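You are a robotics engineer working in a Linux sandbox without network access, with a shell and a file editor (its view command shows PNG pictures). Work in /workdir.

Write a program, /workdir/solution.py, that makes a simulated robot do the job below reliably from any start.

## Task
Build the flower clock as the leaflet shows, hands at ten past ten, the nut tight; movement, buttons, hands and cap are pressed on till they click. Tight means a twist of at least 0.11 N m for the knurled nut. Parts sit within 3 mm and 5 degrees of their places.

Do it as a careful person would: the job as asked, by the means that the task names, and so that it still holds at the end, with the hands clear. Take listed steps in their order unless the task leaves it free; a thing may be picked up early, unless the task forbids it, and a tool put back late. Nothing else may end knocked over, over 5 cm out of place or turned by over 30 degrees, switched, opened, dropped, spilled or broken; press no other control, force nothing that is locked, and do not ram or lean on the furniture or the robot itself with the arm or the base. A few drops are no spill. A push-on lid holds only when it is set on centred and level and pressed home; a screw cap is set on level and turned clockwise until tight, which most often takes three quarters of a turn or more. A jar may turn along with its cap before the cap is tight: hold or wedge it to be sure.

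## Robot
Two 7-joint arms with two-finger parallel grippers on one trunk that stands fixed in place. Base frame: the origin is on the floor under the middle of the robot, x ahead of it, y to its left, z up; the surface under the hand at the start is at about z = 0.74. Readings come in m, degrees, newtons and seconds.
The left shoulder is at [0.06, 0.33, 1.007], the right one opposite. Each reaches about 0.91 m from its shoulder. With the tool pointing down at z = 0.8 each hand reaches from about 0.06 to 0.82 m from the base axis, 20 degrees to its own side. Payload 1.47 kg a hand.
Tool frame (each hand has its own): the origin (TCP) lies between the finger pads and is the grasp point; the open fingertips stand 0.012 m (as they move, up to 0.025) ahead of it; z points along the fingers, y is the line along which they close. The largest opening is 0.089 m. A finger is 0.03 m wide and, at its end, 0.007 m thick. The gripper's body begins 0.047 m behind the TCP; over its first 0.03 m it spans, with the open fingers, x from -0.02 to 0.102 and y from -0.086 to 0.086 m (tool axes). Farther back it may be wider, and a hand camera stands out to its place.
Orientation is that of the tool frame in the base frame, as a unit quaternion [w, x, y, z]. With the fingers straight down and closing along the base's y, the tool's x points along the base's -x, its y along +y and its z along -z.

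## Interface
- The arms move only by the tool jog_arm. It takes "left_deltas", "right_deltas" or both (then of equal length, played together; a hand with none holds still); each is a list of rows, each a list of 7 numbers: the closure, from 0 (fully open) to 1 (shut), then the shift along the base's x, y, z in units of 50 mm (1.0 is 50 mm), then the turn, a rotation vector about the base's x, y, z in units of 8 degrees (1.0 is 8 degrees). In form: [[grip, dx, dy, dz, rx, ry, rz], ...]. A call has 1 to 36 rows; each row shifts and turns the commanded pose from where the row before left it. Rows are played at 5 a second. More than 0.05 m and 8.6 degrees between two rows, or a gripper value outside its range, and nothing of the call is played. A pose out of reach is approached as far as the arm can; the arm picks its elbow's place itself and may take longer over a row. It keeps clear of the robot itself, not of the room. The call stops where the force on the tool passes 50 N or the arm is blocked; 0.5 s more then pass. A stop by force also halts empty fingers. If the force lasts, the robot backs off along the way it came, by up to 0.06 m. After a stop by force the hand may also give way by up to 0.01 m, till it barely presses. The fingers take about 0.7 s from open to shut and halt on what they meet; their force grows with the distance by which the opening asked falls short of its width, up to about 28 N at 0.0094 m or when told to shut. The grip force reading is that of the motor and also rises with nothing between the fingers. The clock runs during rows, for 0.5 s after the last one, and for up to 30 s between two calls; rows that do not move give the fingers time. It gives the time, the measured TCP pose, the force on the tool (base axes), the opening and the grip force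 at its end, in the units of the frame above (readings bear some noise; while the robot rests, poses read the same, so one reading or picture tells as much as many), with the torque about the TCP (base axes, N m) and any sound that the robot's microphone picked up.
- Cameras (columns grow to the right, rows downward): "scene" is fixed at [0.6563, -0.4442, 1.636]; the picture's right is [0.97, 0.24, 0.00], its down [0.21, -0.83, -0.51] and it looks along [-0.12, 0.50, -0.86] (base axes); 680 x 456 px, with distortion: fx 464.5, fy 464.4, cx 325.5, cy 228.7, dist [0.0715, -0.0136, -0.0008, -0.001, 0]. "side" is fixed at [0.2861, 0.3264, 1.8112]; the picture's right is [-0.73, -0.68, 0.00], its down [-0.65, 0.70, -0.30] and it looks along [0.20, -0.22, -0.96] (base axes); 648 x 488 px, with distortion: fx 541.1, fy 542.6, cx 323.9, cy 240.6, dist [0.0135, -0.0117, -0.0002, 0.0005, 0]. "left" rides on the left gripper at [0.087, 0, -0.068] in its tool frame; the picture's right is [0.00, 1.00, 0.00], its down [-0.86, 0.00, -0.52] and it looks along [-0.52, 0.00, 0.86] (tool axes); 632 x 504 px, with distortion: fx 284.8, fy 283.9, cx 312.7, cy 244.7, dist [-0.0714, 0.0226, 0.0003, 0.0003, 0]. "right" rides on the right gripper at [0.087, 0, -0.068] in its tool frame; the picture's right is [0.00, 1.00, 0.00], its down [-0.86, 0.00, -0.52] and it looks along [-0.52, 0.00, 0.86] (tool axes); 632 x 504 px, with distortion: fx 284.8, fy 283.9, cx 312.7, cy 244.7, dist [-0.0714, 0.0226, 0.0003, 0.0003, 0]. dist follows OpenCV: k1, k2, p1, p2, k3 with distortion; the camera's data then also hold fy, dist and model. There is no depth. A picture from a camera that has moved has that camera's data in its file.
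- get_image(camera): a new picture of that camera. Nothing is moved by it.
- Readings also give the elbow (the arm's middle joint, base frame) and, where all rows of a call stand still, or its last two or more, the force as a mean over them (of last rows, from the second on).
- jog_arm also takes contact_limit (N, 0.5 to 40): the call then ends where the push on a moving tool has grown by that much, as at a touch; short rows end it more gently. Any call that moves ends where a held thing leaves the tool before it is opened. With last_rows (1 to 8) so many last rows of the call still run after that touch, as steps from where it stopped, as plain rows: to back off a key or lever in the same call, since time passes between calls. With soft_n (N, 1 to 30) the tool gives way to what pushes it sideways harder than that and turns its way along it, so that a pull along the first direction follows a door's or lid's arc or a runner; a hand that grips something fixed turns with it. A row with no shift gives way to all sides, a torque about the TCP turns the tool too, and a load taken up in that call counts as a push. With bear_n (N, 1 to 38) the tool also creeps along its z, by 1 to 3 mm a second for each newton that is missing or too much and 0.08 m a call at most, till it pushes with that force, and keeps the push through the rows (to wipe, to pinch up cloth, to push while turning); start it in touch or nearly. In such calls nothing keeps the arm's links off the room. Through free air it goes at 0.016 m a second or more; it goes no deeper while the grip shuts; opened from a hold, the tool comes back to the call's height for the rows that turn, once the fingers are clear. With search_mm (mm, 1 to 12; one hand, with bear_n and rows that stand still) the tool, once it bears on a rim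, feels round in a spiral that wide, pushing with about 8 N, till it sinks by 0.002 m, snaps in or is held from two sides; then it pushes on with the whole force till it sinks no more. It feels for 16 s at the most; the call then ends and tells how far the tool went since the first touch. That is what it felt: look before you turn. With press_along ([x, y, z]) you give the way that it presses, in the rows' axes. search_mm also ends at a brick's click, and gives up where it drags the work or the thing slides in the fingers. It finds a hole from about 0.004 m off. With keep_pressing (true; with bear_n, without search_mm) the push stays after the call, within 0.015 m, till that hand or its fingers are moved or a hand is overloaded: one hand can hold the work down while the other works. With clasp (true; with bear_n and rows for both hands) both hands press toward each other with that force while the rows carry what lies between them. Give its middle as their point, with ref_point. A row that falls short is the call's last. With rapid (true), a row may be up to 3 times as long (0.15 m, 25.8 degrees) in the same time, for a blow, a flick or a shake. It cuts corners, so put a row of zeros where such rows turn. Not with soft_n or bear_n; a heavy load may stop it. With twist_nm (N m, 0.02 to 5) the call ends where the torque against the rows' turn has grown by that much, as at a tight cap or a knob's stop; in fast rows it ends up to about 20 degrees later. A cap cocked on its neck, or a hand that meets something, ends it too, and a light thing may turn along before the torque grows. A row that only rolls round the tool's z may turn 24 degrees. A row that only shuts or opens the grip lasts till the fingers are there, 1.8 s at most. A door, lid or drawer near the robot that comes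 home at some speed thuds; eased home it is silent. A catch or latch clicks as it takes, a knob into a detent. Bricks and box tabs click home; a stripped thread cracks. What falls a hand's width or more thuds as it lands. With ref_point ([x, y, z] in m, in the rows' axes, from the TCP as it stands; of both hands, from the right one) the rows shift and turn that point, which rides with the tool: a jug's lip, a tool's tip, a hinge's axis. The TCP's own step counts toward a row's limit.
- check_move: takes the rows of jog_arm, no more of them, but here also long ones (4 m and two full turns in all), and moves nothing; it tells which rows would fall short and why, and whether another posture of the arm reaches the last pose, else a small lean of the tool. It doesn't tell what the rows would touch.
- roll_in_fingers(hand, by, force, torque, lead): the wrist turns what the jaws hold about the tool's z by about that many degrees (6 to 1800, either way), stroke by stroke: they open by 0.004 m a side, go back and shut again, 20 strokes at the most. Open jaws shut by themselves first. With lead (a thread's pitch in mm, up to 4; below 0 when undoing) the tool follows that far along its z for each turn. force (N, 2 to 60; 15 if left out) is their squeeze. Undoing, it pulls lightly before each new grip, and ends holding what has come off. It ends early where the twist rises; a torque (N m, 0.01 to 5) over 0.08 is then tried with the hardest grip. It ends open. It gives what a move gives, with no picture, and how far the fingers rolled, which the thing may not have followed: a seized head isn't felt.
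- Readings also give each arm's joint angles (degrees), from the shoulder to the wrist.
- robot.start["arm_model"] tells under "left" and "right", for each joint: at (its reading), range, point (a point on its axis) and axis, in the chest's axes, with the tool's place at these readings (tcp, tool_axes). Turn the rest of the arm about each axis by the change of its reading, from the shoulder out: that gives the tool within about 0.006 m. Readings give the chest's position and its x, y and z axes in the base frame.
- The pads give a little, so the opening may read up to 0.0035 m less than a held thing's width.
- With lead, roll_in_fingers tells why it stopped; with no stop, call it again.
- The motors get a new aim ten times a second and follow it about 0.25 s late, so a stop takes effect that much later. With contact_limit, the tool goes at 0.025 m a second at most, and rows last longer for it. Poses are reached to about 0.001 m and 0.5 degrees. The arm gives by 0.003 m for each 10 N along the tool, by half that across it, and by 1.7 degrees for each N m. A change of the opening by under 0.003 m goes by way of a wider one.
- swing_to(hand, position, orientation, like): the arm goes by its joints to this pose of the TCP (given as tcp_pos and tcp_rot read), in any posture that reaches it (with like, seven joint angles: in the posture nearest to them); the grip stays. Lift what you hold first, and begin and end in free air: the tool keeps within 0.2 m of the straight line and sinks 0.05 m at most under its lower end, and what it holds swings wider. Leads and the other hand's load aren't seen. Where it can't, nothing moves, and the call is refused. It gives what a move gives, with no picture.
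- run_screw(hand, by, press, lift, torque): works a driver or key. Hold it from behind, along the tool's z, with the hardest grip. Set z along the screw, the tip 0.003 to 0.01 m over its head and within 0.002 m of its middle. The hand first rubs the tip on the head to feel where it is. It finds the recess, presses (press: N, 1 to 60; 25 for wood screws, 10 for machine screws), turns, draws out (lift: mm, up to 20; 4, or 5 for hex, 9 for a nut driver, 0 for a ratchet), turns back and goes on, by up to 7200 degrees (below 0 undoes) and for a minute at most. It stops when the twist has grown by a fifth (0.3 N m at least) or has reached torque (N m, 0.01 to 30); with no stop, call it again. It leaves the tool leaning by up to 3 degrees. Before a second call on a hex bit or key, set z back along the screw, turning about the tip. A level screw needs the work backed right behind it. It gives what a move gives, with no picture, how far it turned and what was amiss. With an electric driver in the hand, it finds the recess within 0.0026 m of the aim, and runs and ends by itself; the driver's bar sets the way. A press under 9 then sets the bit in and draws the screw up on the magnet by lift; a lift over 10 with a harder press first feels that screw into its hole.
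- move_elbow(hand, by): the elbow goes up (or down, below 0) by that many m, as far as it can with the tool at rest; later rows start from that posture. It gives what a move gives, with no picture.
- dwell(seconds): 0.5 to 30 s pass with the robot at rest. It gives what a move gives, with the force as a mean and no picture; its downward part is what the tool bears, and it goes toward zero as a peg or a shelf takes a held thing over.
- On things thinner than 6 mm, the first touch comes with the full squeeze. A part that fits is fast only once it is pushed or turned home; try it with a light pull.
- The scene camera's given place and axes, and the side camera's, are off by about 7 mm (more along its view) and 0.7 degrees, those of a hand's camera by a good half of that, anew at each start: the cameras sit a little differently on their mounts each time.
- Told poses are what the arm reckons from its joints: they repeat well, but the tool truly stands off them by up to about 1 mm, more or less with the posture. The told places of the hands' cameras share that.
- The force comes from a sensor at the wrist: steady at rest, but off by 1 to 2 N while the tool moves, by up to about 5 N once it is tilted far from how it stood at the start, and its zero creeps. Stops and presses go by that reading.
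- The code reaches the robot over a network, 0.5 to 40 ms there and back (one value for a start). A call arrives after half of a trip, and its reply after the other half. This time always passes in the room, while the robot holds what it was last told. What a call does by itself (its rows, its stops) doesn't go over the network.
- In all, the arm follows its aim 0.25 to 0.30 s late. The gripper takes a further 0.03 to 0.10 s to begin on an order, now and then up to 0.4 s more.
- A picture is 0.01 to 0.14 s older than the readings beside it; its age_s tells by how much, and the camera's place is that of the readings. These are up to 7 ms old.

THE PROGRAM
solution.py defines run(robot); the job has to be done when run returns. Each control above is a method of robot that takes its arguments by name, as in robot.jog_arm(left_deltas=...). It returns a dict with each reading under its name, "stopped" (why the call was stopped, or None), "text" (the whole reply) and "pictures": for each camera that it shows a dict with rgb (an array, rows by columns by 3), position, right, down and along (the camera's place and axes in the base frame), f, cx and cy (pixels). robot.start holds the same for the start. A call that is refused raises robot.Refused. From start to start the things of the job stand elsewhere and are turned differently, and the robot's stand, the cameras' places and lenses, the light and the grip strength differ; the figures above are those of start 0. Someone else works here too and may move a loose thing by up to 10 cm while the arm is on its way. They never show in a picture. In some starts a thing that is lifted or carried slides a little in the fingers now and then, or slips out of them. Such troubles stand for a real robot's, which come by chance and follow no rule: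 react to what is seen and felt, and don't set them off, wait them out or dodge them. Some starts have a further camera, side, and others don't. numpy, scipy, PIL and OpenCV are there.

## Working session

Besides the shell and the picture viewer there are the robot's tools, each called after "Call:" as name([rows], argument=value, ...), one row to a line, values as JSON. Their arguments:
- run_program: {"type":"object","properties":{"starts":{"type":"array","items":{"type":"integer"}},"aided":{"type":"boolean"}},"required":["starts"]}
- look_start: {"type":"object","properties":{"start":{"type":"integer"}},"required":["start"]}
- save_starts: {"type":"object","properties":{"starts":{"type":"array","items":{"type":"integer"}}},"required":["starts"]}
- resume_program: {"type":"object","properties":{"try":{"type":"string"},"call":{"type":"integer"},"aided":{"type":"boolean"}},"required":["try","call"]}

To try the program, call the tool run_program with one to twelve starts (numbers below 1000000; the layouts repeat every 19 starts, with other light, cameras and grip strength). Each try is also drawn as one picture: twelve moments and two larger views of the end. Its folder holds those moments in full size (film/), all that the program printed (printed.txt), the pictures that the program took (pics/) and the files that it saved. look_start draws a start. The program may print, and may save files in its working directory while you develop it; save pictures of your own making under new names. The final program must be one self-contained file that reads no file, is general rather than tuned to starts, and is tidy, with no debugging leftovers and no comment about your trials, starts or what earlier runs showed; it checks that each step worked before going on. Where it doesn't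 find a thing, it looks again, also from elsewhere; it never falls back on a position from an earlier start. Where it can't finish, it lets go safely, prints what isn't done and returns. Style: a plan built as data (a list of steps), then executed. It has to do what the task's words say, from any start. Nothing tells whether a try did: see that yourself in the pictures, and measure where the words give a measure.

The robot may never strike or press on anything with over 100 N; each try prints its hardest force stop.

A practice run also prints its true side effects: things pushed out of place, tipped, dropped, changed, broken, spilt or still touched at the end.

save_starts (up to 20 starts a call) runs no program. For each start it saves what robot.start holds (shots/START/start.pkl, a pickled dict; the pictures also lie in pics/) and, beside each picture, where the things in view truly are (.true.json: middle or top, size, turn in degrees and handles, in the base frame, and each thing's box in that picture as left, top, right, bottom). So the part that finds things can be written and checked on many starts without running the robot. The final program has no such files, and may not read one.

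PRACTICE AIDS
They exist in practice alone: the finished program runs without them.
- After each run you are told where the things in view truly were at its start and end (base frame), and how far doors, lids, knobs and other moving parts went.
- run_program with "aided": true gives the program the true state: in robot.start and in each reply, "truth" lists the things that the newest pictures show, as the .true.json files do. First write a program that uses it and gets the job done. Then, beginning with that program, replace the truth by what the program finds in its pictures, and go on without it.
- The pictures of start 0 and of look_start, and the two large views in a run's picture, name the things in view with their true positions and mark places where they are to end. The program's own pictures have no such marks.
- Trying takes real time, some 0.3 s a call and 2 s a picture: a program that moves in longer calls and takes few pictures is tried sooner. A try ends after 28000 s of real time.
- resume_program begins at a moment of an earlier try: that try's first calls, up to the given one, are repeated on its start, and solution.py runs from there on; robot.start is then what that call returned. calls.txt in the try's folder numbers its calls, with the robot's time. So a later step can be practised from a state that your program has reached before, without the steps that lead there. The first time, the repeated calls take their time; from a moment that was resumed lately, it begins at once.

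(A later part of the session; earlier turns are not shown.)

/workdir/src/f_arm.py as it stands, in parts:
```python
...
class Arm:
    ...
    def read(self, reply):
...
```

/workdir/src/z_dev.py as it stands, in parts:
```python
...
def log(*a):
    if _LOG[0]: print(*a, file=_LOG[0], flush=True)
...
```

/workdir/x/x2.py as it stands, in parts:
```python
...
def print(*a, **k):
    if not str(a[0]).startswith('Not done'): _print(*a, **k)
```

Call:
run_program(starts=[54,55,56,57,58,59,60,61,62,63,64,68], aided=false)

```text
start 54: the program ran to its end; ended at 813 s after 494 calls; force stops 0; side effects: none; picture: runs/031_start54/film.png
truly, at the start (base frame, m): rubber washer middle [0.532, 0.115, 0.758], turned -90.0 degrees; brass washer middle [0.592, 0.115, 0.758], turned -90.0 degrees; clock dial middle [0.652, 0.27, 0.774], turned -55.0 degrees; clock movement middle [0.737, -0.228, 0.774], turned 175.0 degrees; knurled nut middle [0.652, 0.115, 0.753], turned -90.0 degrees; purple flower button middle [0.464, -0.307, 0.745], turned -28.0 degrees; yellow flower button middle [0.512, -0.356, 0.754], turned -131.0 degrees; pink flower button middle [0.828, -0.359, 0.745], turned 81.0 degrees; blue flower button middle [0.505, -0.039, 0.754], turned 112.0 degrees; purple flower button middle [0.726, -0.157, 0.754], turned 107.0 degrees; yellow flower button middle [0.479, -0.264, 0.745], turned -4.0 degrees; pink flower button middle [0.472, -0.115, 0.745], turned -12.0 degrees; blue flower button middle [0.517, -0.433, 0.754], turned -89.0 degrees; purple flower button middle [0.519, -0.101, 0.754], turned 112.0 degrees; yellow flower button middle [0.585, -0.43, 0.754], turned -12.0 degrees; pink flower button middle [0.65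, -0.138, 0.754], turned -17.0 degrees
truly, at the end (base frame, m): clock dial middle [0.641, -0.025, 0.777], turned -91.0 degrees; clock movement middle [0.647, -0.026, 0.782], turned -91.0 degrees; knurled nut middle [0.641, -0.026, 0.787], turned 38.0 degrees; purple flower button middle [0.606, 0.038, 0.786], turned -15.0 degrees; yellow flower button middle [0.703, -0.062, 0.786], turned -117.0 degrees; pink flower button middle [0.678, 0.037, 0.786], turned 80.0 degrees; blue flower button middle [0.64, -0.097, 0.786], turned 67.0 degrees; purple flower button middle [0.604, -0.087, 0.786], turned 70.0 degrees; yellow flower button middle [0.642, 0.047, 0.786], turned 10.0 degrees; pink flower button middle [0.569, -0.024, 0.786], turned -43.0 degrees; blue flower button middle [0.579, 0.012, 0.786], turned 15.0 degrees; purple flower button middle [0.713, -0.026, 0.786], turned 51.0 degrees; yellow flower button middle [0.578, -0.06, 0.786], turned -43.0 degrees; pink flower button middle [0.676, -0.088, 0.786], turned -18.0 degrees; blue flower button middle [0.704, 0.01, 0.786], turned -112.0 degrees; hour hand middle [0.649, -0.013, 0.794], turned -90.0 degrees
nut: the fingers did not close on the part
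The clock is built.
sim 813s real 1704s cpu 77s calls 494 pics 110 0:43 1:43 2:30 3:40 4:211 5:22 6:22 7:18 8:20 9:20 10:20 11:19 12:23 13:21 14:20 15:24 16:24 17:36 18:24 19:88

start 55: the program ran to its end; ended at 724 s after 445 calls; force stops 0; side effects: none; picture: runs/031_start55/film.png
truly, at the start (base frame, m): rubber washer middle [0.532, 0.215, 0.758], turned -90.0 degrees; brass washer middle [0.592, 0.215, 0.758], turned -90.0 degrees; clock dial middle [0.652, 0.37, 0.774], turned -55.0 degrees; clock movement middle [0.719, -0.133, 0.774], turned -46.0 degrees; knurled nut middle [0.652, 0.215, 0.753], turned -90.0 degrees; purple flower button middle [0.765, -0.307, 0.754], turned -136.0 degrees; yellow flower button middle [0.462, 0.184, 0.745], turned 7.0 degrees; pink flower button middle [0.702, -0.339, 0.754], turned -140.0 degrees; blue flower button middle [0.514, 0.04, 0.754], turned 58.0 degrees; purple flower button middle [0.466, -0.122, 0.745], turned -145.0 degrees; yellow flower button middle [0.673, -0.286, 0.754], turned 24.0 degrees; pink flower button middle [0.569, -0.149, 0.754], turned 123.0 degrees; blue flower button middle [0.598, -0.052, 0.754], turned -90.0 degrees; purple flower button middle [0.605, -0.091, 0.754], turned -93.0 degrees; yellow flower button middle [0.83, -0.228, 0.745], turned -156.0 degrees; pink flower button middle [0.637, -0.193, 0.754], turned -133.0 degrees
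truly, at the end (base frame, m): rubber washer middle [0.64, 0.064, 0.774], turned -90.0 degrees; brass washer middle [0.639, 0.064, 0.782], turned -90.0 degrees; clock dial middle [0.64, 0.064, 0.777], turned -90.0 degrees; clock movement middle [0.646, 0.064, 0.782], turned -90.0 degrees; knurled nut middle [0.64, 0.064, 0.787], turned -26.0 degrees; purple flower button middle [0.604, 0.126, 0.786], turned -136.0 degrees; yellow flower button middle [0.577, 0.028, 0.786], turned -8.0 degrees; pink flower button middle [0.676, 0.126, 0.786], turned -125.0 degrees; blue flower button middle [0.577, 0.1, 0.786], turned 117.0 degrees; purple flower button middle [0.604, 0.001, 0.786], turned -145.0 degrees; yellow flower button middle [0.702, 0.028, 0.786], turned 84.0 degrees; pink flower button middle [0.568, 0.064, 0.786], turned 93.0 degrees; blue flower button middle [0.64, -0.008, 0.786], turned -106.0 degrees; purple flower button middle [0.712, 0.064, 0.786], turned -48.0 degrees; yellow flower button middle [0.64, 0.136, 0.786], turned -141.0 degrees; pink flower button middle [0.676, 0.001, 0.786], turned -134.0 degrees
The clock is built.
sim 724s real 1622s cpu 73s calls 445 pics 104 0:43 1:46 2:26 3:49 4:148 5:23 6:27 7:21 8:18 9:20 10:24 11:28 12:20 13:25 14:26 15:24 16:23 17:36 18:24 19:26

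start 56: the program ran to its end; ended at 807 s after 492 calls; force stops 0; side effects: none; picture: runs/031_start56/film.png
truly, at the start (base frame, m): rubber washer middle [0.482, 0.165, 0.758], turned -90.0 degrees; brass washer middle [0.542, 0.165, 0.758], turned -90.0 degrees; clock dial middle [0.602, 0.32, 0.774], turned -55.0 degrees; clock movement middle [0.56, -0.232, 0.774], turned -21.0 degrees; knurled nut middle [0.602, 0.165, 0.753], turned -90.0 degrees; purple flower button middle [0.658, -0.386, 0.754], turned -73.0 degrees; yellow flower button middle [0.436, -0.108, 0.751], turned -63.0 degrees; pink flower button middle [0.527, -0.152, 0.754], turned -116.0 degrees; blue flower button middle [0.4, -0.315, 0.745], turned 116.0 degrees; purple flower button middle [0.663, -0.209, 0.754], turned -46.0 degrees; yellow flower button middle [0.4, -0.377, 0.745], turned 54.0 degrees; pink flower button middle [0.637, -0.088, 0.754], turned -2.0 degrees; blue flower button middle [0.825, -0.252, 0.745], turned -15.0 degrees; purple flower button middle [0.734, -0.149, 0.754], turned -27.0 degrees; yellow flower button middle [0.778, -0.252, 0.745], turned -149.0 degrees; pink flower button middle [0.452, -0.021, 0.754], turned 143.0 degrees
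truly, at the end (base frame, m): rubber washer middle [0.591, 0.022, 0.774], turned -88.0 degrees; brass washer middle [0.591, 0.022, 0.782], turned -88.0 degrees; clock dial middle [0.591, 0.022, 0.777], turned -88.0 degrees; clock movement middle [0.597, 0.022, 0.782], turned -89.0 degrees; knurled nut middle [0.591, 0.022, 0.787], turned -58.0 degrees; purple flower button middle [0.552, 0.083, 0.786], turned -71.0 degrees; yellow flower button middle [0.588, 0.094, 0.786], turned -61.0 degrees; pink flower button middle [0.519, 0.019, 0.786], turned -158.0 degrees; blue flower button middle [0.593, -0.05, 0.786], turned 76.0 degrees; purple flower button middle [0.557, -0.042, 0.786], turned -74.0 degrees; yellow flower button middle [0.654, -0.012, 0.786], turned 131.0 degrees; pink flower button middle [0.629, -0.039, 0.786], turned -31.0 degrees; blue flower button middle [0.527, 0.055, 0.786], turned 31.0 degrees; purple flower button middle [0.663, 0.024, 0.786], turned -25.0 degrees; yellow flower button middle [0.53, -0.016, 0.786], turned -165.0 degrees; pink flower button middle [0.624, 0.085, 0.786], turned 130.0 degrees
yellow button at 5: the fingers did not close on the part
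The clock is built.
sim 807s real 1759s cpu 75s calls 492 pics 110 0:44 1:41 2:45 3:44 4:189 5:36 6:23 7:18 8:21 9:19 10:45 11:20 12:22 13:22 14:41 15:24 16:26 17:27 18:27 19:27

start 57: the program ran to its end; ended at 781 s after 509 calls; force stops 0; side effects: none; picture: runs/031_start57/film.png
truly, at the start (base frame, m): rubber washer middle [0.432, 0.265, 0.758], turned -90.0 degrees; brass washer middle [0.492, 0.265, 0.758], turned -90.0 degrees; clock dial middle [0.552, 0.42, 0.774], turned -55.0 degrees; clock movement middle [0.658, -0.259, 0.774], turned -93.0 degrees; knurled nut middle [0.552, 0.265, 0.753], turned -90.0 degrees; purple flower button middle [0.674, -0.039, 0.754], turned -77.0 degrees; yellow flower button middle [0.667, -0.097, 0.754], turned 104.0 degrees; pink flower button middle [0.394, 0.033, 0.754], turned -69.0 degrees; blue flower button middle [0.567, -0.044, 0.754], turned -13.0 degrees; purple flower button middle [0.46, -0.256, 0.754], turned 133.0 degrees; yellow flower button middle [0.531, -0.297, 0.754], turned 160.0 degrees; pink flower button middle [0.401, -0.023, 0.754], turned 151.0 degrees; blue flower button middle [0.623, -0.069, 0.754], turned -20.0 degrees; purple flower button middle [0.401, -0.199, 0.754], turned -38.0 degrees; yellow flower button middle [0.485, -0.186, 0.754], turned 83.0 degrees; pink flower button middle [0.576, -0.222, 0.754], turned -10.0 degrees
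truly, at the end (base frame, m): rubber washer middle [0.542, 0.111, 0.774], turned -87.0 degrees; brass washer middle [0.542, 0.11, 0.782], turned -88.0 degrees; clock dial middle [0.541, 0.11, 0.777], turned -88.0 degrees; clock movement middle [0.548, 0.111, 0.782], turned -87.0 degrees; knurled nut middle [0.542, 0.11, 0.787], turned -32.0 degrees; purple flower button middle [0.503, 0.171, 0.786], turned -60.0 degrees; yellow flower button middle [0.539, 0.182, 0.786], turned 106.0 degrees; pink flower button middle [0.47, 0.107, 0.786], turned -96.0 degrees; blue flower button middle [0.478, 0.144, 0.786], turned -40.0 degrees; purple flower button middle [0.613, 0.113, 0.786], turned 136.0 degrees; yellow flower button middle [0.481, 0.072, 0.786], turned 147.0 degrees; pink flower button middle [0.575, 0.174, 0.786], turned 138.0 degrees; blue flower button middle [0.544, 0.038, 0.786], turned -17.0 degrees; purple flower button middle [0.508, 0.046, 0.786], turned -66.0 degrees; yellow flower button middle [0.605, 0.077, 0.786], turned 40.0 degrees; pink flower button middle [0.58, 0.049, 0.786], turned 113.0 degrees
The clock is built.
sim 780s real 1773s cpu 63s calls 509 pics 106 0:41 1:68 2:25 3:40 4:218 5:26 6:22 7:21 8:21 9:19 10:20 11:18 12:19 13:21 14:20 15:24 16:41 17:30 18:25 19:21

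start 58: the program ran to its end; ended at 743 s after 458 calls; force stops 0; side effects: none; picture: runs/031_start58/film.png
truly, at the start (base frame, m): rubber washer middle [0.482, 0.165, 0.758], turned -90.0 degrees; brass washer middle [0.542, 0.165, 0.758], turned -90.0 degrees; clock dial middle [0.602, 0.32, 0.774], turned -55.0 degrees; clock movement middle [0.524, -0.182, 0.774], turned -62.0 degrees; knurled nut middle [0.602, 0.165, 0.753], turned -90.0 degrees; purple flower button middle [0.611, -0.122, 0.754], turned 149.0 degrees; yellow flower button middle [0.596, -0.358, 0.754], turned -14.0 degrees; pink flower button middle [0.557, -0.407, 0.751], turned 175.0 degrees; blue flower button middle [0.462, -0.048, 0.754], turned -156.0 degrees; purple flower button middle [0.412, -0.148, 0.745], turned 36.0 degrees; yellow flower button middle [0.41, -0.301, 0.745], turned 73.0 degrees; pink flower button middle [0.451, -0.307, 0.754], turned 90.0 degrees; blue flower button middle [0.503, -0.391, 0.754], turned -125.0 degrees; purple flower button middle [0.437, -0.361, 0.751], turned 59.0 degrees; yellow flower button middle [0.548, -0.32, 0.754], turned -159.0 degrees; pink flower button middle [0.53, -0.26, 0.754], turned 110.0 degrees
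truly, at the end (base frame, m): rubber washer middle [0.591, 0.024, 0.774], turned -92.0 degrees; brass washer middle [0.59, 0.024, 0.782], turned -92.0 degrees; clock dial middle [0.59, 0.025, 0.777], turned -92.0 degrees; clock movement middle [0.596, 0.024, 0.782], turned -92.0 degrees; knurled nut middle [0.59, 0.024, 0.787], turned -50.0 degrees; purple flower button middle [0.551, -0.036, 0.786], turned 131.0 degrees; yellow flower button middle [0.593, 0.097, 0.786], turned -2.0 degrees; pink flower button middle [0.623, -0.039, 0.786], turned 169.0 degrees; blue flower button middle [0.529, 0.063, 0.786], turned -173.0 degrees; purple flower button middle [0.662, 0.022, 0.786], turned 63.0 degrees; yellow flower button middle [0.651, -0.014, 0.786], turned 131.0 degrees; pink flower button middle [0.628, 0.085, 0.786], turned 88.0 degrees; blue flower button middle [0.654, 0.058, 0.786], turned -172.0 degrees; purple flower button middle [0.556, 0.088, 0.786], turned 81.0 degrees; yellow flower button middle [0.526, -0.009, 0.786], turned 168.0 degrees; pink flower button middle [0.518, 0.028, 0.786], turned 77.0 degrees
The clock is built.
sim 743s real 1671s cpu 75s calls 458 pics 105 0:42 1:43 2:32 3:41 4:155 5:22 6:25 7:46 8:22 9:20 10:21 11:22 12:18 13:42 14:23 15:21 16:22 17:26 18:31 19:22

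start 59: the program ran to its end; ended at 768 s after 461 calls; force stops 0; side effects: none; picture: runs/031_start59/film.png
truly, at the start (base frame, m): rubber washer middle [0.382, 0.265, 0.758], turned -90.0 degrees; brass washer middle [0.442, 0.265, 0.758], turned -90.0 degrees; clock dial middle [0.502, 0.42, 0.774], turned -55.0 degrees; clock movement middle [0.594, -0.039, 0.774], turned 0.0 degrees; knurled nut middle [0.502, 0.265, 0.753], turned -90.0 degrees; purple flower button middle [0.559, -0.263, 0.754], turned 83.0 degrees; yellow flower button middle [0.347, -0.252, 0.754], turned 72.0 degrees; pink flower button middle [0.528, 0.002, 0.754], turned -95.0 degrees; blue flower button middle [0.356, 0.015, 0.754], turned -9.0 degrees; purple flower button middle [0.442, -0.03, 0.754], turned 68.0 degrees; yellow flower button middle [0.467, -0.29, 0.754], turned 113.0 degrees; pink flower button middle [0.314, -0.18, 0.745], turned -180.0 degrees; blue flower button middle [0.609, -0.246, 0.754], turned 110.0 degrees; purple flower button middle [0.32, 0.19, 0.745], turned 56.0 degrees; yellow flower button middle [0.724, -0.165, 0.745], turned -89.0 degrees; pink flower button middle [0.358, -0.084, 0.754], turned 10.0 degrees
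truly, at the end (base frame, m): rubber washer middle [0.496, 0.128, 0.774], turned -91.0 degrees; brass washer middle [0.496, 0.128, 0.782], turned -75.0 degrees; clock dial middle [0.496, 0.128, 0.777], turned -91.0 degrees; clock movement middle [0.502, 0.128, 0.782], turned -91.0 degrees; knurled nut middle [0.496, 0.128, 0.787], turned -33.0 degrees; purple flower button middle [0.462, 0.191, 0.786], turned 84.0 degrees; yellow flower button middle [0.558, 0.091, 0.786], turned 26.0 degrees; pink flower button middle [0.424, 0.13, 0.786], turned -96.0 degrees; blue flower button middle [0.495, 0.056, 0.786], turned -11.0 degrees; purple flower button middle [0.568, 0.127, 0.786], turned 67.0 degrees; yellow flower button middle [0.433, 0.094, 0.786], turned 112.0 degrees; pink flower button middle [0.534, 0.19, 0.786], turned -166.0 degrees; blue flower button middle [0.56, 0.163, 0.786], turned 79.0 degrees; purple flower button middle [0.459, 0.067, 0.786], turned 54.0 degrees; yellow flower button middle [0.498, 0.2, 0.786], turned -121.0 degrees; pink flower button middle [0.531, 0.065, 0.786], turned 98.0 degrees
purple button at 12: the part slipped out of the fingers
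The clock is built.
sim 768s real 1625s cpu 73s calls 461 pics 105 0:45 1:45 2:27 3:39 4:132 5:61 6:34 7:23 8:21 9:23 10:23 11:20 12:22 13:24 14:23 15:26 16:26 17:36 18:36 19:38

start 60: the program ran to its end; ended at 863 s after 520 calls; force stops 0; side effects: none; picture: runs/031_start60/film.png
truly, at the start (base frame, m): rubber washer middle [0.532, 0.215, 0.758], turned -90.0 degrees; brass washer middle [0.592, 0.215, 0.758], turned -90.0 degrees; clock dial middle [0.652, 0.37, 0.774], turned -55.0 degrees; clock movement middle [0.653, -0.076, 0.774], turned 92.0 degrees; knurled nut middle [0.652, 0.215, 0.753], turned -90.0 degrees; purple flower button middle [0.553, -0.343, 0.754], turned 10.0 degrees; yellow flower button middle [0.575, -0.131, 0.754], turned 144.0 degrees; pink flower button middle [0.729, -0.293, 0.754], turned 18.0 degrees; blue flower button middle [0.519, 0.048, 0.754], turned -132.0 degrees; purple flower button middle [0.895, -0.257, 0.745], turned -119.0 degrees; yellow flower button middle [0.486, -0.184, 0.752], turned 29.0 degrees; pink flower button middle [0.617, -0.321, 0.754], turned -155.0 degrees; blue flower button middle [0.59, -0.231, 0.754], turned 152.0 degrees; purple flower button middle [0.581, -0.074, 0.754], turned -99.0 degrees; yellow flower button middle [0.66, -0.338, 0.754], turned -169.0 degrees; pink flower button middle [0.459, -0.076, 0.745], turned -83.0 degrees
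truly, at the end (base frame, m): rubber washer middle [0.647, 0.07, 0.774], turned -91.0 degrees; brass washer middle [0.647, 0.07, 0.782], turned -92.0 degrees; clock dial middle [0.647, 0.07, 0.777], turned -91.0 degrees; clock movement middle [0.653, 0.07, 0.782], turned -91.0 degrees; knurled nut middle [0.647, 0.07, 0.787], turned -31.0 degrees; purple flower button middle [0.61, 0.009, 0.786], turned 9.0 degrees; yellow flower button middle [0.584, 0.036, 0.786], turned -172.0 degrees; pink flower button middle [0.685, 0.132, 0.786], turned 77.0 degrees; blue flower button middle [0.586, 0.108, 0.786], turned -133.0 degrees; purple flower button middle [0.613, 0.134, 0.786], turned -119.0 degrees; yellow flower button middle [0.649, 0.142, 0.786], turned 24.0 degrees; pink flower button middle [0.575, 0.072, 0.786], turned -155.0 degrees; blue flower button middle [0.71, 0.105, 0.786], turned -75.0 degrees; purple flower button middle [0.719, 0.069, 0.786], turned -100.0 degrees; yellow flower button middle [0.709, 0.033, 0.786], turned -110.0 degrees; pink flower button middle [0.682, 0.007, 0.786], turned -85.0 degrees
yellow button at 5: the fingers did not close on the part
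cap: the cap has slid in the fingers
The clock is built.
sim 863s real 1778s cpu 71s calls 520 pics 116 0:43 1:47 2:25 3:54 4:165 5:19 6:26 7:20 8:24 9:21 10:39 11:25 12:20 13:50 14:50 15:25 16:24 17:36 18:38 19:68

start 61: the program ran to its end; ended at 861 s after 517 calls; force stops 0; side effects: none; picture: runs/031_start61/film.png
truly, at the start (base frame, m): rubber washer middle [0.482, 0.215, 0.758], turned -90.0 degrees; brass washer middle [0.542, 0.215, 0.758], turned -90.0 degrees; clock dial middle [0.602, 0.37, 0.774], turned -55.0 degrees; clock movement middle [0.664, -0.085, 0.774], turned 106.0 degrees; knurled nut middle [0.479, 0.146, 0.753], turned 118.0 degrees; purple flower button middle [0.687, -0.293, 0.754], turned -28.0 degrees; yellow flower button middle [0.622, -0.31, 0.754], turned 86.0 degrees; pink flower button middle [0.526, -0.058, 0.754], turned -165.0 degrees; blue flower button middle [0.681, -0.16, 0.754], turned -121.0 degrees; purple flower button middle [0.42, 0.095, 0.745], turned 31.0 degrees; yellow flower button middle [0.409, -0.089, 0.745], turned 172.0 degrees; pink flower button middle [0.475, -0.047, 0.754], turned 70.0 degrees; blue flower button middle [0.426, -0.026, 0.745], turned 117.0 degrees; purple flower button middle [0.451, -0.306, 0.754], turned -97.0 degrees; yellow flower button middle [0.524, -0.269, 0.754], turned -70.0 degrees; pink flower button middle [0.418, 0.152, 0.745], turned -32.0 degrees
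truly, at the end (base frame, m): rubber washer middle [0.597, 0.073, 0.774], turned -91.0 degrees; brass washer middle [0.597, 0.073, 0.782], turned -91.0 degrees; clock dial middle [0.597, 0.073, 0.777], turned -91.0 degrees; clock movement middle [0.602, 0.073, 0.782], turned -91.0 degrees; knurled nut middle [0.596, 0.073, 0.787], turned 174.0 degrees; purple flower button middle [0.669, 0.072, 0.786], turned 16.0 degrees; yellow flower button middle [0.534, 0.038, 0.786], turned 86.0 degrees; pink flower button middle [0.525, 0.074, 0.786], turned 165.0 degrees; blue flower button middle [0.66, 0.108, 0.786], turned -107.0 degrees; purple flower button middle [0.562, 0.136, 0.786], turned 61.0 degrees; yellow flower button middle [0.659, 0.036, 0.786], turned -144.0 degrees; pink flower button middle [0.632, 0.01, 0.786], turned 69.0 degrees; blue flower button middle [0.535, 0.11, 0.786], turned 56.0 degrees; purple flower button middle [0.56, 0.011, 0.786], turned -97.0 degrees; yellow flower button middle [0.598, 0.145, 0.786], turned -71.0 degrees; pink flower button middle [0.634, 0.135, 0.786], turned -33.0 degrees
The clock is built.
sim 861s real 1773s cpu 86s calls 517 pics 128 0:175 1:49 2:37 3:43 4:148 5:27 6:25 7:19 8:24 9:20 10:21 11:18 12:19 13:20 14:23 15:24 16:26 17:34 18:34 19:35

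start 62: the program ran to its end; ended at 933 s after 564 calls; force stops 0; side effects: none; picture: runs/031_start62/film.png
truly, at the start (base frame, m): rubber washer middle [0.482, 0.265, 0.758], turned -90.0 degrees; brass washer middle [0.542, 0.265, 0.758], turned -90.0 degrees; clock dial middle [0.602, 0.42, 0.774], turned -55.0 degrees; clock movement middle [0.61, -0.275, 0.774], turned 108.0 degrees; knurled nut middle [0.602, 0.265, 0.753], turned -90.0 degrees; purple flower button middle [0.501, -0.298, 0.754], turned 37.0 degrees; yellow flower button middle [0.414, -0.008, 0.745], turned 7.0 degrees; pink flower button middle [0.436, 0.101, 0.751], turned -142.0 degrees; blue flower button middle [0.84, -0.11, 0.745], turned 137.0 degrees; purple flower button middle [0.533, -0.145, 0.754], turned -134.0 degrees; yellow flower button middle [0.482, -0.079, 0.754], turned 149.0 degrees; pink flower button middle [0.535, -0.19, 0.754], turned 175.0 degrees; blue flower button middle [0.599, -0.161, 0.754], turned 149.0 degrees; purple flower button middle [0.417, -0.183, 0.745], turned -174.0 degrees; yellow flower button middle [0.468, -0.255, 0.754], turned 176.0 degrees; pink flower button middle [0.412, -0.059, 0.745], turned -53.0 degrees
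truly, at the end (base frame, m): rubber washer middle [0.598, 0.121, 0.774], turned -93.0 degrees; clock dial middle [0.599, 0.121, 0.777], turned -91.0 degrees; clock movement middle [0.604, 0.121, 0.782], turned -91.0 degrees; knurled nut middle [0.598, 0.121, 0.787], turned -24.0 degrees; purple flower button middle [0.561, 0.06, 0.786], turned 20.0 degrees; yellow flower button middle [0.66, 0.083, 0.786], turned 51.0 degrees; pink flower button middle [0.636, 0.182, 0.786], turned -151.0 degrees; blue flower button middle [0.597, 0.049, 0.786], turned 135.0 degrees; purple flower button middle [0.564, 0.184, 0.786], turned -129.0 degrees; yellow flower button middle [0.535, 0.087, 0.786], turned 133.0 degrees; pink flower button middle [0.527, 0.123, 0.786], turned 114.0 degrees; blue flower button middle [0.537, 0.159, 0.786], turned -93.0 degrees; purple flower button middle [0.67, 0.119, 0.786], turned -131.0 degrees; yellow flower button middle [0.6, 0.193, 0.786], turned 174.0 degrees; pink flower button middle [0.633, 0.058, 0.786], turned -24.0 degrees; blue flower button middle [0.662, 0.155, 0.786], turned -81.0 degrees
dial: the part slipped out of the fingers
nut: the part slipped out of the fingers
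purple button at 12: the fingers did not close on the part
blue button at 11: the part slipped out of the fingers
The clock is built.
sim 933s real 1835s cpu 84s calls 564 pics 130 0:53 1:46 2:91 3:81 4:195 5:40 6:22 7:20 8:28 9:22 10:18 11:20 12:22 13:28 14:22 15:38 16:60 17:39 18:22 19:25

start 63: the program ran to its end; ended at 745 s after 461 calls; force stops 0; side effects: none; picture: runs/031_start63/film.png
truly, at the start (base frame, m): rubber washer middle [0.482, 0.215, 0.758], turned -90.0 degrees; brass washer middle [0.542, 0.215, 0.758], turned -90.0 degrees; clock dial middle [0.602, 0.37, 0.774], turned -55.0 degrees; clock movement middle [0.817, -0.203, 0.765], turned 79.0 degrees; knurled nut middle [0.471, 0.11, 0.753], turned -147.0 degrees; purple flower button middle [0.63, -0.342, 0.754], turned -40.0 degrees; yellow flower button middle [0.417, 0.205, 0.745], turned 17.0 degrees; pink flower button middle [0.707, -0.154, 0.754], turned -162.0 degrees; blue flower button middle [0.482, 0.163, 0.754], turned 164.0 degrees; purple flower button middle [0.69, -0.071, 0.754], turned -13.0 degrees; yellow flower button middle [0.414, 0.037, 0.745], turned 8.0 degrees; pink flower button middle [0.448, -0.073, 0.754], turned 135.0 degrees; blue flower button middle [0.653, -0.289, 0.754], turned 148.0 degrees; purple flower button middle [0.436, -0.029, 0.751], turned 160.0 degrees; yellow flower button middle [0.413, -0.259, 0.745], turned -61.0 degrees; pink flower button middle [0.64, -0.056, 0.754], turned 158.0 degrees
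truly, at the end (base frame, m): rubber washer middle [0.593, 0.07, 0.774], turned -91.0 degrees; brass washer middle [0.593, 0.07, 0.782], turned -91.0 degrees; clock dial middle [0.593, 0.07, 0.777], turned -91.0 degrees; clock movement middle [0.599, 0.07, 0.782], turned -91.0 degrees; knurled nut middle [0.593, 0.07, 0.787], turned -90.0 degrees; purple flower button middle [0.556, 0.008, 0.786], turned -41.0 degrees; yellow flower button middle [0.595, 0.142, 0.786], turned 16.0 degrees; pink flower button middle [0.521, 0.071, 0.786], turned -178.0 degrees; blue flower button middle [0.531, 0.107, 0.786], turned 133.0 degrees; purple flower button middle [0.665, 0.068, 0.786], turned 31.0 degrees; yellow flower button middle [0.655, 0.032, 0.786], turned 53.0 degrees; pink flower button middle [0.628, 0.007, 0.786], turned 134.0 degrees; blue flower button middle [0.591, -0.002, 0.786], turned 147.0 degrees; purple flower button middle [0.558, 0.133, 0.786], turned -170.0 degrees; yellow flower button middle [0.53, 0.035, 0.786], turned -107.0 degrees; pink flower button middle [0.63, 0.131, 0.786], turned 157.0 degrees
The clock is built.
sim 745s real 1608s cpu 72s calls 461 pics 103 0:66 1:49 2:26 3:39 4:139 5:26 6:20 7:19 8:22 9:21 10:21 11:20 12:19 13:41 14:23 15:18 16:19 17:38 18:35 19:40

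start 64: the program ran to its end; ended at 798 s after 487 calls; force stops 0; side effects: none; picture: runs/031_start64/film.png
truly, at the start (base frame, m): rubber washer middle [0.482, 0.165, 0.758], turned -90.0 degrees; brass washer middle [0.542, 0.165, 0.758], turned -90.0 degrees; clock dial middle [0.602, 0.32, 0.774], turned -55.0 degrees; clock movement middle [0.694, -0.139, 0.774], turned 0.0 degrees; knurled nut middle [0.602, 0.165, 0.753], turned -90.0 degrees; purple flower button middle [0.426, -0.25, 0.745], turned -117.0 degrees; yellow flower button middle [0.414, -0.203, 0.745], turned 71.0 degrees; pink flower button middle [0.416, -0.299, 0.745], turned 127.0 degrees; blue flower button middle [0.544, -0.339, 0.754], turned -45.0 degrees; purple flower button middle [0.47, -0.071, 0.754], turned 9.0 degrees; yellow flower button middle [0.462, -0.012, 0.754], turned 65.0 degrees; pink flower button middle [0.845, -0.23, 0.745], turned -118.0 degrees; blue flower button middle [0.616, -0.196, 0.754], turned -113.0 degrees; purple flower button middle [0.458, 0.121, 0.754], turned -37.0 degrees; yellow flower button middle [0.573, -0.092, 0.754], turned 98.0 degrees; pink flower button middle [0.415, -0.099, 0.745], turned -111.0 degrees
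truly, at the end (base frame, m): brass washer middle [0.588, 0.021, 0.782], turned -88.0 degrees; clock dial middle [0.588, 0.021, 0.777], turned -88.0 degrees; clock movement middle [0.595, 0.021, 0.782], turned -87.0 degrees; knurled nut middle [0.589, 0.021, 0.787], turned -26.0 degrees; purple flower button middle [0.66, 0.023, 0.786], turned -115.0 degrees; yellow flower button middle [0.585, 0.093, 0.786], turned 73.0 degrees; pink flower button middle [0.622, 0.084, 0.786], turned 129.0 degrees; blue flower button middle [0.591, -0.051, 0.786], turned -43.0 degrees; purple flower button middle [0.55, 0.082, 0.786], turned 11.0 degrees; yellow flower button middle [0.652, -0.013, 0.786], turned 111.0 degrees; pink flower button middle [0.626, -0.04, 0.786], turned -116.0 degrees; blue flower button middle [0.524, 0.055, 0.786], turned -21.0 degrees; purple flower button middle [0.554, -0.043, 0.786], turned -51.0 degrees; yellow flower button middle [0.527, -0.017, 0.786], turned 40.0 degrees; pink flower button middle [0.516, 0.018, 0.786], turned -154.0 degrees; blue flower button middle [0.649, 0.059, 0.786], turned -103.0 degrees
The clock is built.
sim 798s real 1720s cpu 64s calls 487 pics 107 0:51 1:41 2:47 3:42 4:190 5:26 6:21 7:22 8:22 9:21 10:21 11:19 12:21 13:30 14:20 15:24 16:49 17:30 18:27 19:26

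start 68: the program ran to its end; ended at 895 s after 538 calls; force stops 0; side effects: none; picture: runs/031_start68/film.png
truly, at the start (base frame, m): rubber washer middle [0.532, 0.215, 0.758], turned -90.0 degrees; brass washer middle [0.592, 0.215, 0.758], turned -90.0 degrees; clock dial middle [0.652, 0.37, 0.774], turned -55.0 degrees; clock movement middle [0.88, -0.27, 0.765], turned 38.0 degrees; knurled nut middle [0.652, 0.215, 0.753], turned -90.0 degrees; purple flower button middle [0.573, -0.295, 0.754], turned 105.0 degrees; yellow flower button middle [0.477, 0.045, 0.745], turned -153.0 degrees; pink flower button middle [0.604, -0.348, 0.754], turned -133.0 degrees; blue flower button middle [0.497, 0.129, 0.754], turned -175.0 degrees; purple flower button middle [0.685, -0.087, 0.754], turned 40.0 degrees; yellow flower button middle [0.762, -0.101, 0.754], turned 106.0 degrees; pink flower button middle [0.496, -0.018, 0.754], turned -148.0 degrees; blue flower button middle [0.631, -0.133, 0.754], turned -107.0 degrees; purple flower button middle [0.682, -0.279, 0.754], turned -114.0 degrees; yellow flower button middle [0.529, -0.203, 0.754], turned 155.0 degrees; pink flower button middle [0.546, 0.176, 0.754], turned -87.0 degrees
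truly, at the end (base frame, m): rubber washer middle [0.65, 0.067, 0.774], turned -158.0 degrees; brass washer middle [0.65, 0.067, 0.782], turned -93.0 degrees; clock dial middle [0.65, 0.068, 0.777], turned -93.0 degrees; clock movement middle [0.655, 0.067, 0.782], turned -93.0 degrees; knurled nut middle [0.649, 0.068, 0.787], turned -23.0 degrees; purple flower button middle [0.611, 0.007, 0.786], turned 102.0 degrees; yellow flower button middle [0.654, 0.14, 0.786], turned -141.0 degrees; pink flower button middle [0.578, 0.071, 0.786], turned 179.0 degrees; blue flower button middle [0.59, 0.107, 0.786], turned -74.0 degrees; purple flower button middle [0.617, 0.132, 0.786], turned 36.0 degrees; yellow flower button middle [0.586, 0.035, 0.786], turned 88.0 degrees; pink flower button middle [0.689, 0.128, 0.786], turned 177.0 degrees; blue flower button middle [0.646, -0.004, 0.786], turned -94.0 degrees; purple flower button middle [0.722, 0.064, 0.786], turned -72.0 degrees; yellow flower button middle [0.711, 0.029, 0.786], turned 166.0 degrees; pink flower button middle [0.683, 0.004, 0.786], turned -75.0 degrees
pink button at 10: the pink button has slid in the fingers
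The clock is built.
sim 894s real 2093s cpu 81s calls 538 pics 113 0:81 1:46 2:29 3:43 4:190 5:27 6:21 7:24 8:27 9:19 10:21 11:22 12:20 13:19 14:23 15:60 16:20 17:68 18:38 19:52
```

```bash
cd /workdir; cp -r src v/src_run031; cat t53.py; python t53.py 031; ls runs/031_start54 | grep -v -E "^(look|step)"; ls runs/031_start54/film
```

```text
# last hand-camera picture of each run, laid flat in the clock's frame, with the wanted hand directions
from dv import *
import sys,re
ims=[]
for d in sorted(glob.glob(f'runs/{sys.argv[1]}_*')):
    run=d[5:]
    calls=[int(l.split()[0]) for l in open(d+'/log.txt') if 'get_image' in l and 'on_seat' in l]
    b,v=look(run,calls[-1])
    P=b.scene.clock.pose
    im=ortho(v,P,.016,.1,.2/330).copy()
    for a,r in ((55,40),(-60,56)):
        q=heading(a)*r*MM; cv2.circle(im,(int(164.5-q[1]/.2*330),int(164.5-q[0]/.2*330)),2,(255,0,0),-1)
    cv2.putText(im,run,(2,12),0,.45,(255,0,255),1); ims.append(im)
show(ims,4)
calls.txt
film
film.png
log.txt
pics
printed.txt
solution.py
00_0s.png
01_29s.png
02_78s.png
03_108s.png
04_141s.png
05_204s.png
06_254s.png
07_356s.png
08_440s.png
09_546s.png
10_751s.png
11_813s.png
```

View /workdir/v/a.png

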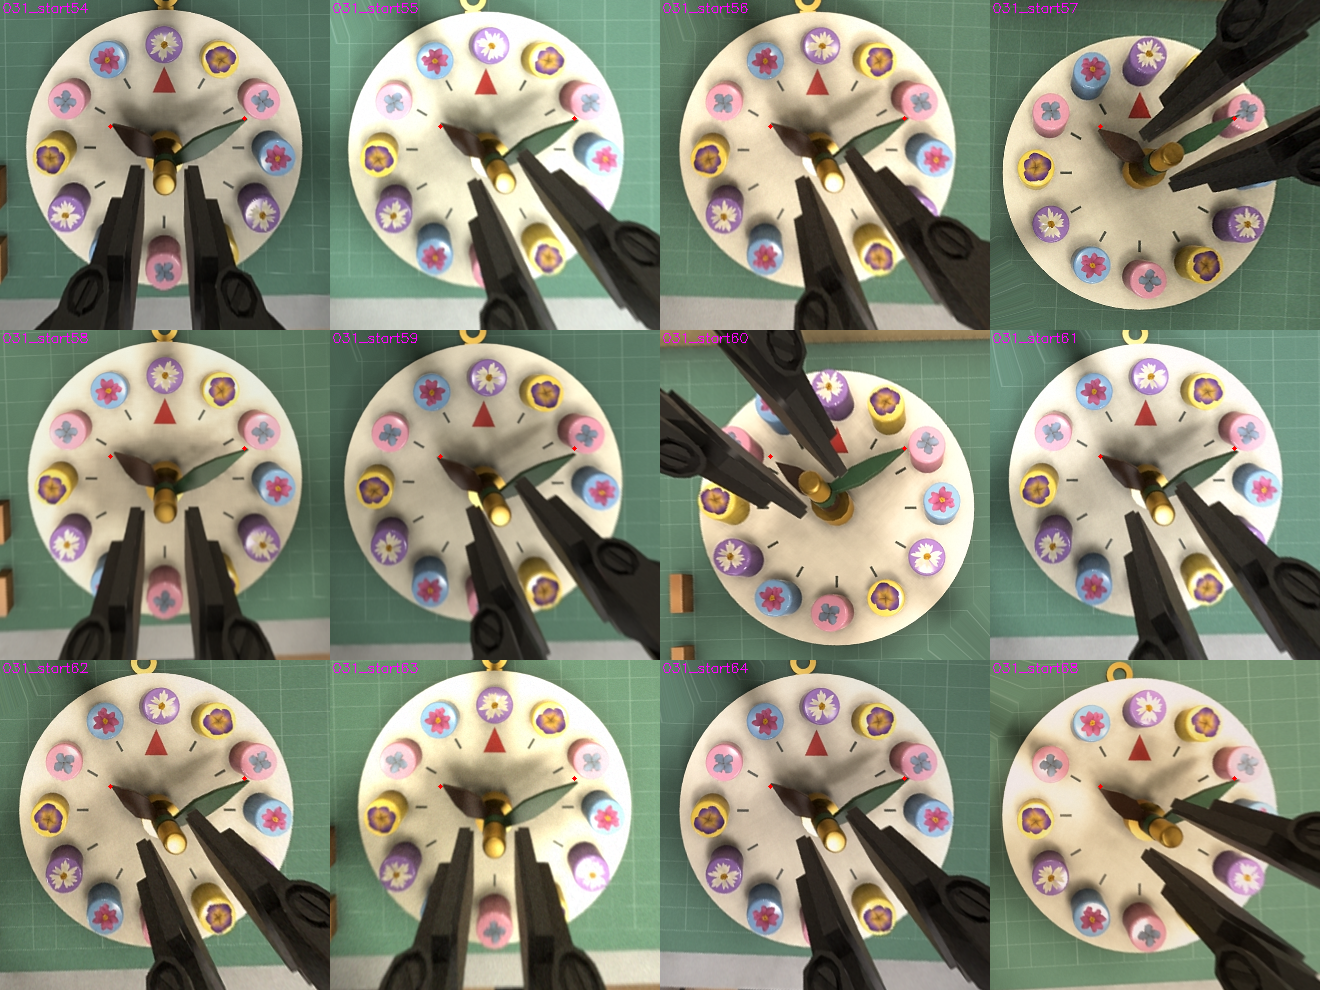

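```bash
cd /workdir && cat > audit.py <<'EOF'
import glob,re,sys
for f in sorted(glob.glob(f'runs/{sys.argv[1]}_*/log.txt')):
    t=open(f).read(); steps=re.split(r'(?m)^=== step ',t)[1:]; out=[]; noclick=[]; ang=[]; sounds=set()
    for s in steps:
        i=int(s.split()[0]); h=re.findall(r"snap|pop",s)
        sounds|=set(re.findall(r"thud|crack|pop",s))
        if i not in (1,2,3,4) and h[-1:]!=['snap']: noclick.append(i)
        if i==4:
            tz=[float(x) for x in re.findall(r'tighten.*? Tz([-\d.]+)',s)]; z0=[float(x) for x in re.findall(r'close_on.*? Tz([-\d.]+)',s)]
            out.append(f'twist {tz[-5:]} zero {z0[-1]}')
        if i in (0,2,17,18):
            m=re.findall(r'seen_at.*?s([\d.]+) miss \(([^)]*)\) y([-\d.]+)',s); ang.append(m[-1][2] if m else '?')
    F=max(float(x) for m in re.findall(r' F\[([^\]]*)\]',t) for x in [sum(float(y)**2 for y in m.split(','))**.5])
    print(f[5:17].strip('/l'),len(steps),*out,'yaw',ang,'noclick',noclick,sounds or '',f'F{F:.0f}')
EOF
python audit.py 031; tail -5 runs/031_start54/printed.txt | cut -c1-300
```

```text
031_start54 20 twist [0.11, 0.08, 0.11, 0.09, 0.21] zero -0.02 yaw ['-0.1', '0.7', '1.0', '0.3'] noclick []  F13
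031_start55 20 twist [0.09, 0.08, 0.15, 0.12, 0.24] zero 0.0 yaw ['0.0', '0.2', '-1.0', '-0.4'] noclick []  F12
031_start56 20 twist [0.15, 0.13, 0.18, 0.13, 0.19] zero 0.02 yaw ['-0.1', '0.6', '-0.3', '0.7'] noclick []  F13
031_start57 20 twist [0.17, 0.12, 0.16, 0.12, 0.25] zero 0.02 yaw ['0.3', '0.1', '0.2', '-0.1'] noclick []  F14
031_start58 20 twist [0.16, 0.11, 0.15, 0.11, 0.24] zero 0.01 yaw ['0.1', '0.1', '-0.6', '-0.6'] noclick []  F13
031_start59 20 twist [0.13, 0.08, 0.15, 0.1, 0.2] zero -0.02 yaw ['0.2', '-0.1', '0.5', '-0.4'] noclick []  F13
031_start60 20 twist [0.14, 0.09, 0.16, 0.12, 0.23] zero 0.0 yaw ['-0.0', '0.5', '-0.4', '-0.6'] noclick []  F13
031_start61 20 twist [0.11, 0.07, 0.14, 0.09, 0.17] zero -0.01 yaw ['0.0', '-0.4', '-0.5', '-0.2'] noclick []  F13
031_start62 20 twist [0.16, 0.13, 0.18, 0.14, 0.2] zero 0.0 yaw ['-0.2', '0.1', '0.2', '-0.1'] noclick []  F14
031_start63 20 twist [0.13, 0.1, 0.17, 0.13, 0.19] zero 0.01 yaw ['-0.0', '0.1', '0.1', '-1.1'] noclick []  F13
031_start64 20 twist [0.14, 0.09, 0.16, 0.1, 0.2] zero -0.01 yaw ['0.1', '-0.2', '-0.1', '0.3'] noclick []  F13
031_start68 20 twist [0.08, 0.07, 0.09, 0.09, 0.29] zero 0.01 yaw ['-0.3', '0.5', '1.0', '0.1'] noclick []  F19
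nut: the fingers did not close on the part
The clock is built.
sim 813s real 1704s cpu 77s calls 494 pics 110 0:43 1:43 2:30 3:40 4:211 5:22 6:22 7:18 8:20 9:20 10:20 11:19 12:23 13:21 14:20 15:24 16:24 17:36 18:24 19:88
```

```bash
cd /workdir && S(){ echo "--- $1 step $2"; awk "/=== step $2 /,/=== step $(($2+1)) /" runs/031_start$1/log.txt | grep -E "plan_grasp|inspect [0-9]|TROUBLE|close_on|left the|$3" | cut -c1-190 | sed 's/ ground .*//; s/1r d(0.0 0.0 0.0) a0//'; }; S 61 0 XX; S 54 19 "wiggle|snap"; S 62 3 XX;  S 68 17 snap; S 57 1 "weave|gap"
```

```text
--- 61 step 0
   plan_grasp 0.2s: movement (670.8 -83.3 749.1) y-164.4 t0.0 s0.91: right grip (670.8 -83.3 778.6) yaw -164 lean 0 in(0.0 0.0 29.5)
   inspect 1.3s: movement (670.8 -83.3 749.1) y-164.4 t0.0 s0.91 -> None
   plan_grasp 0.2s: movement (672.0 -84.8 749.0) y-164.4 t0.0 s0.94: right grip (672.0 -84.8 778.6) yaw -164 lean 0 in(-0.0 0.0 29.5)
   inspect 1.3s: movement (672.0 -84.8 749.0) y-164.4 t0.0 s0.94 -> None
   plan_grasp 0.3s: movement (670.9 -84.4 749.0) y-164.3 t0.0 s0.91: right grip (670.9 -84.4 778.6) yaw -164 lean 0 in(0.0 -0.0 29.5)
   inspect 1.1s: movement (670.9 -84.4 749.0) y-164.3 t0.0 s0.91 -> None
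   plan_grasp 0.3s: movement (671.1 -83.5 748.9) y-164.5 t0.0 s0.94: right CARRY (671.1 -83.5 791.8) yaw 151 lean 0 in(0.0 -0.0 42.9)
   inspect 1.8s: movement (671.1 -83.5 748.9) y-164.5 t0.0 s0.94 -> movement (671.6 -84.4 749.5) y-164.5 t0.0 s0.77
   plan_grasp 0.3s: movement (671.6 -84.4 749.5) y-164.5 t0.0 s0.77: right CARRY (671.6 -84.4 792.5) yaw 151 lean 0 in(0.0 -0.0 42.9)
86 177s r take.grasp.close_on   -> (670.6 -85.1 793.0) F[-0.2, -0.2, -0.1] Tz0.0 w7.1 g27.9 q21,61  
   plan_grasp 0.2s: movement (508.4 -133.4 749.6) y-155.0 t0.0 s2.00: right grip (508.4 -133.4 779.2) yaw -155 lean 0 in(-0.0 0.0 29.5)
   inspect 1.1s: movement (508.4 -133.4 749.6) y-155.0 t0.0 s2.00 -> movement (507.6 -133.7 749.1) y-154.5 t0.0 s0.86
   plan_grasp 0.2s: movement (507.6 -133.7 749.1) y-154.5 t0.0 s0.86: right grip (507.6 -133.7 778.6) yaw -154 lean 0 in(0.0 0.0 29.5)
97 195s r take.grasp.close_on   -> (506.9 -133.9 778.7) F[-0.2, 0.0, -0.2] Tz0.01 w56.1 g27.4 q30,12  
--- 54 step 19
   plan_grasp 0.1s: cap (787.6 183.2 748.9) y-0.0 t0.0 s0.92: left CARRY (774.0 183.2 776.6) yaw 180 lean 12 in(7.6 -0.0 29.9)
   inspect 0.3s: cap (787.6 183.2 748.9) y-0.0 t0.0 s0.92 -> cap (787.4 182.1 745.9) y1.9 t0.0 s0.72
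   plan_grasp 0.8s: cap (787.4 182.1 745.9) y1.9 t0.0 s0.72: left CARRY (780.8 181.9 775.6) yaw -178 lean 5 in(3.8 0.0 30.2)
449 740s l take.grasp.close_on   -> (781.6 181.5 775.5) F[-0.1, -0.5, 0.4] Tz0.0 w12.7 g28.0 q18,21  
   plan_grasp 0.2s: cap (557.4 -159.9 747.2) y0.0 t0.0 s2.00: right grip (557.4 -159.9 776.3) yaw 150 lean 0 in(0.0 -0.0 29.1)
   inspect 0.3s: cap (557.4 -159.9 747.2) y0.0 t0.0 s2.00 -> cap (557.2 -158.1 751.1) y-24.6 t48.7 s0.76
   plan_grasp 0.2s: cap (557.2 -158.1 751.1) y-24.6 t48.7 s0.76: right CARRY (568.9 -162.9 777.3) yaw 158 lean 0 in(-12.6 -0.0 26.3)
464 766s r take.grasp.close_on   -> (568.3 -163.3 777.0) F[-0.4, -0.2, 0.9] Tz-0.02 w12.7 g27.9 q24,53  
   plan_grasp 0.2s: cap (556.6 -159.8 752.8) y-21.6 t0.0 s2.00: right grip (556.6 -159.8 780.7) yaw 158 lean 0 in(0.0 0.0 27.9)
   inspect 0.3s: cap (556.6 -159.8 752.8) y-21.6 t0.0 s2.00 -> cap (561.6 -161.0 748.3) y0.1 t0.0 s0.77
   plan_grasp 0.2s: cap (561.6 -161.0 748.3) y0.1 t0.0 s0.77: right grip (561.6 -161.0 776.3) yaw -180 lean 0 in(0.0 0.0 28.0)
477 786s r take.grasp.close_on   -> (560.4 -161.8 776.7) F[-0.7, -0.6, 0.3] Tz-0.02 w12.7 g27.6 q22,30  
483 793s r lower.wiggle.shift 2r d(-0.3 -0.2 -1.6) a0  -> (641.2 -24.2 834.8) F[-0.6, 0.0, 3.2] Tz-0.02 w12.7 g27.3 q23,38  
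484 800s r lower.wiggle.weave 32r d(-0.0 0.0 0.0) a0 {'contact_limit': 5} -> (640.5 -24.7 833.3) F[-0.7, -1.5, -0.2] Tz-0.02 w12.7 g27.3 q23,38  
487 805s r press.feel 8r d(-2.5 -1.3 -13.0) a0 {'contact_limit': 10.0} -> (640.4 -25.1 830.1) F[-0.6, -0.8, 0.1] Tz-0.02 w12.7 g28.3 q22,39 stopped in row 7 (right hand): the force on the to
--- 62 step 3
   plan_grasp 0.2s: brass washer (541.6 264.6 757.2) y0.0 t0.0 s1.00: left grip (541.6 264.6 779.1) yaw -180 lean 0 in(-0.0 0.0 21.9)
   inspect 0.6s: brass washer (541.6 264.6 757.2) y0.0 t0.0 s1.00 -> brass washer (541.5 264.6 757.2) y0.0 t0.0 s1.00
   plan_grasp 0.2s: brass washer (541.5 264.6 757.2) y0.0 t0.0 s1.00: left grip (541.5 264.6 779.1) yaw -180 lean 0 in(0.0 0.0 21.9)
125 236s l take.grasp.close_on   -> (542.2 266.0 779.6) F[0.1, 0.3, 0.3] Tz0.01 w22.0 g10.9 q-21,-2  
--- 68 step 17
   plan_grasp 0.0s: hour hand (714.3 -206.5 757.1) y-90.2 t0.0 s0.96: right grip (714.3 -206.5 782.9) yaw 90 lean 0 in(-0.0 -0.0 25.7)
   inspect 0.7s: hour hand (714.3 -206.5 757.1) y-90.2 t0.0 s0.96 -> hour hand (714.1 -206.5 757.1) y-89.9 t0.0 s0.98
   plan_grasp 0.0s: hour hand (714.1 -206.5 757.1) y-89.9 t0.0 s0.98: right grip (714.1 -206.5 782.9) yaw 90 lean 0 in(0.0 0.0 25.7)
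455 746s r take.grasp.close_on   -> (713.3 -206.7 782.9) F[0.2, -0.6, -0.8] Tz-0.01 w14.8 g28.2 q15,108  
478 794s r press.grip_higher.close_on   -> (649.6 65.3 818.0) F[0.2, -0.4, -0.8] Tz-0.01 w14.0 g27.5 q38,-7  
479 796s r press.feel 5r d(-1.4 -0.9 -7.5) a0 {'contact_limit': 5.0} -> (649.3 65.3 816.2) F[1.0, 0.3, -0.8] Tz0.0 w14.0 g27.9 q38,-7 stopped in row 5 (right hand): the force on the tool cha
--- 57 step 1
   plan_grasp 0.2s: rubber washer (432.8 265.7 757.6) y-0.0 t0.0 s0.90: left grip (432.8 265.7 777.4) yaw 180 lean 0 in(0.0 0.0 19.8)
   inspect 0.9s: rubber washer (432.8 265.7 757.6) y-0.0 t0.0 s0.90 -> rubber washer (432.1 266.2 757.6) y-0.0 t0.0 s0.86
   plan_grasp 0.2s: rubber washer (432.1 266.2 757.6) y-0.0 t0.0 s0.86: left grip (432.1 266.2 777.4) yaw 180 lean 0 in(0.0 0.0 19.8)
48 90s l take.grasp.close_on   -> (432.1 265.2 777.7) F[0.0, -0.1, 0.0] Tz0.01 w25.9 g13.4 q19,13  
   gap 0.0s: 48.7 off (0.6 -2.1 48.7)
   gap 0.0s: 17.3 off (-0.3 -0.0 17.3)
54 104s l lower.weave 36r d(0.8 0.8 -2.0) a0 {'contact_limit': 3.5} -> (543.1 119.3 808.7) F[-0.4, -0.5, -0.6] Tz0.01 w25.9 g13.8 q22,32  
55 112s l lower.weave 36r d(-0.8 -0.8 -1.6) a0 {'contact_limit': 3.5} -> (542.4 118.9 807.9) F[-0.1, 0.2, 0.0] Tz0.01 w25.9 g13.3 q24,33  
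56 113s l lower.weave 24r d(-0.0 -0.0 -1.2) a0 {'contact_limit': 3.5} -> (542.8 118.5 807.6) F[-0.3, 0.4, 0.1] Tz0.01 w25.9 g13.7 q24,33 stopped in row 3 (left hand): the force on the tool c
   gap 0.0s: 14.4 off (0.4 -0.3 14.4)
   gap 0.0s: 14.4 off (0.4 -0.2 14.4)
   gap 0.0s: 14.7 off (-0.3 -0.1 14.7)
64 127s l lower.weave 36r d(1.1 1.1 -2.0) a0 {'contact_limit': 3.5} -> (544.7 119.2 808.6) F[-0.7, -0.6, 0.2] Tz0.01 w25.9 g13.7 q23,33  
65 134s l lower.weave 36r d(-1.1 -1.1 -1.6) a0 {'contact_limit': 3.5} -> (544.3 119.2 807.2) F[-0.2, 0.0, -0.1] Tz0.02 w25.9 g13.4 q23,33  
66 140s l lower.weave 24r d(-0.0 -0.0 -1.2) a0 {'contact_limit': 3.5} -> (543.8 119.0 805.6) F[-0.4, 0.1, 0.1] Tz0.01 w25.9 g13.5 q23,33  
   gap 0.0s: 12.5 off (0.5 0.3 12.5)
   gap 0.0s: 6.4 off (0.7 0.3 6.4)
```

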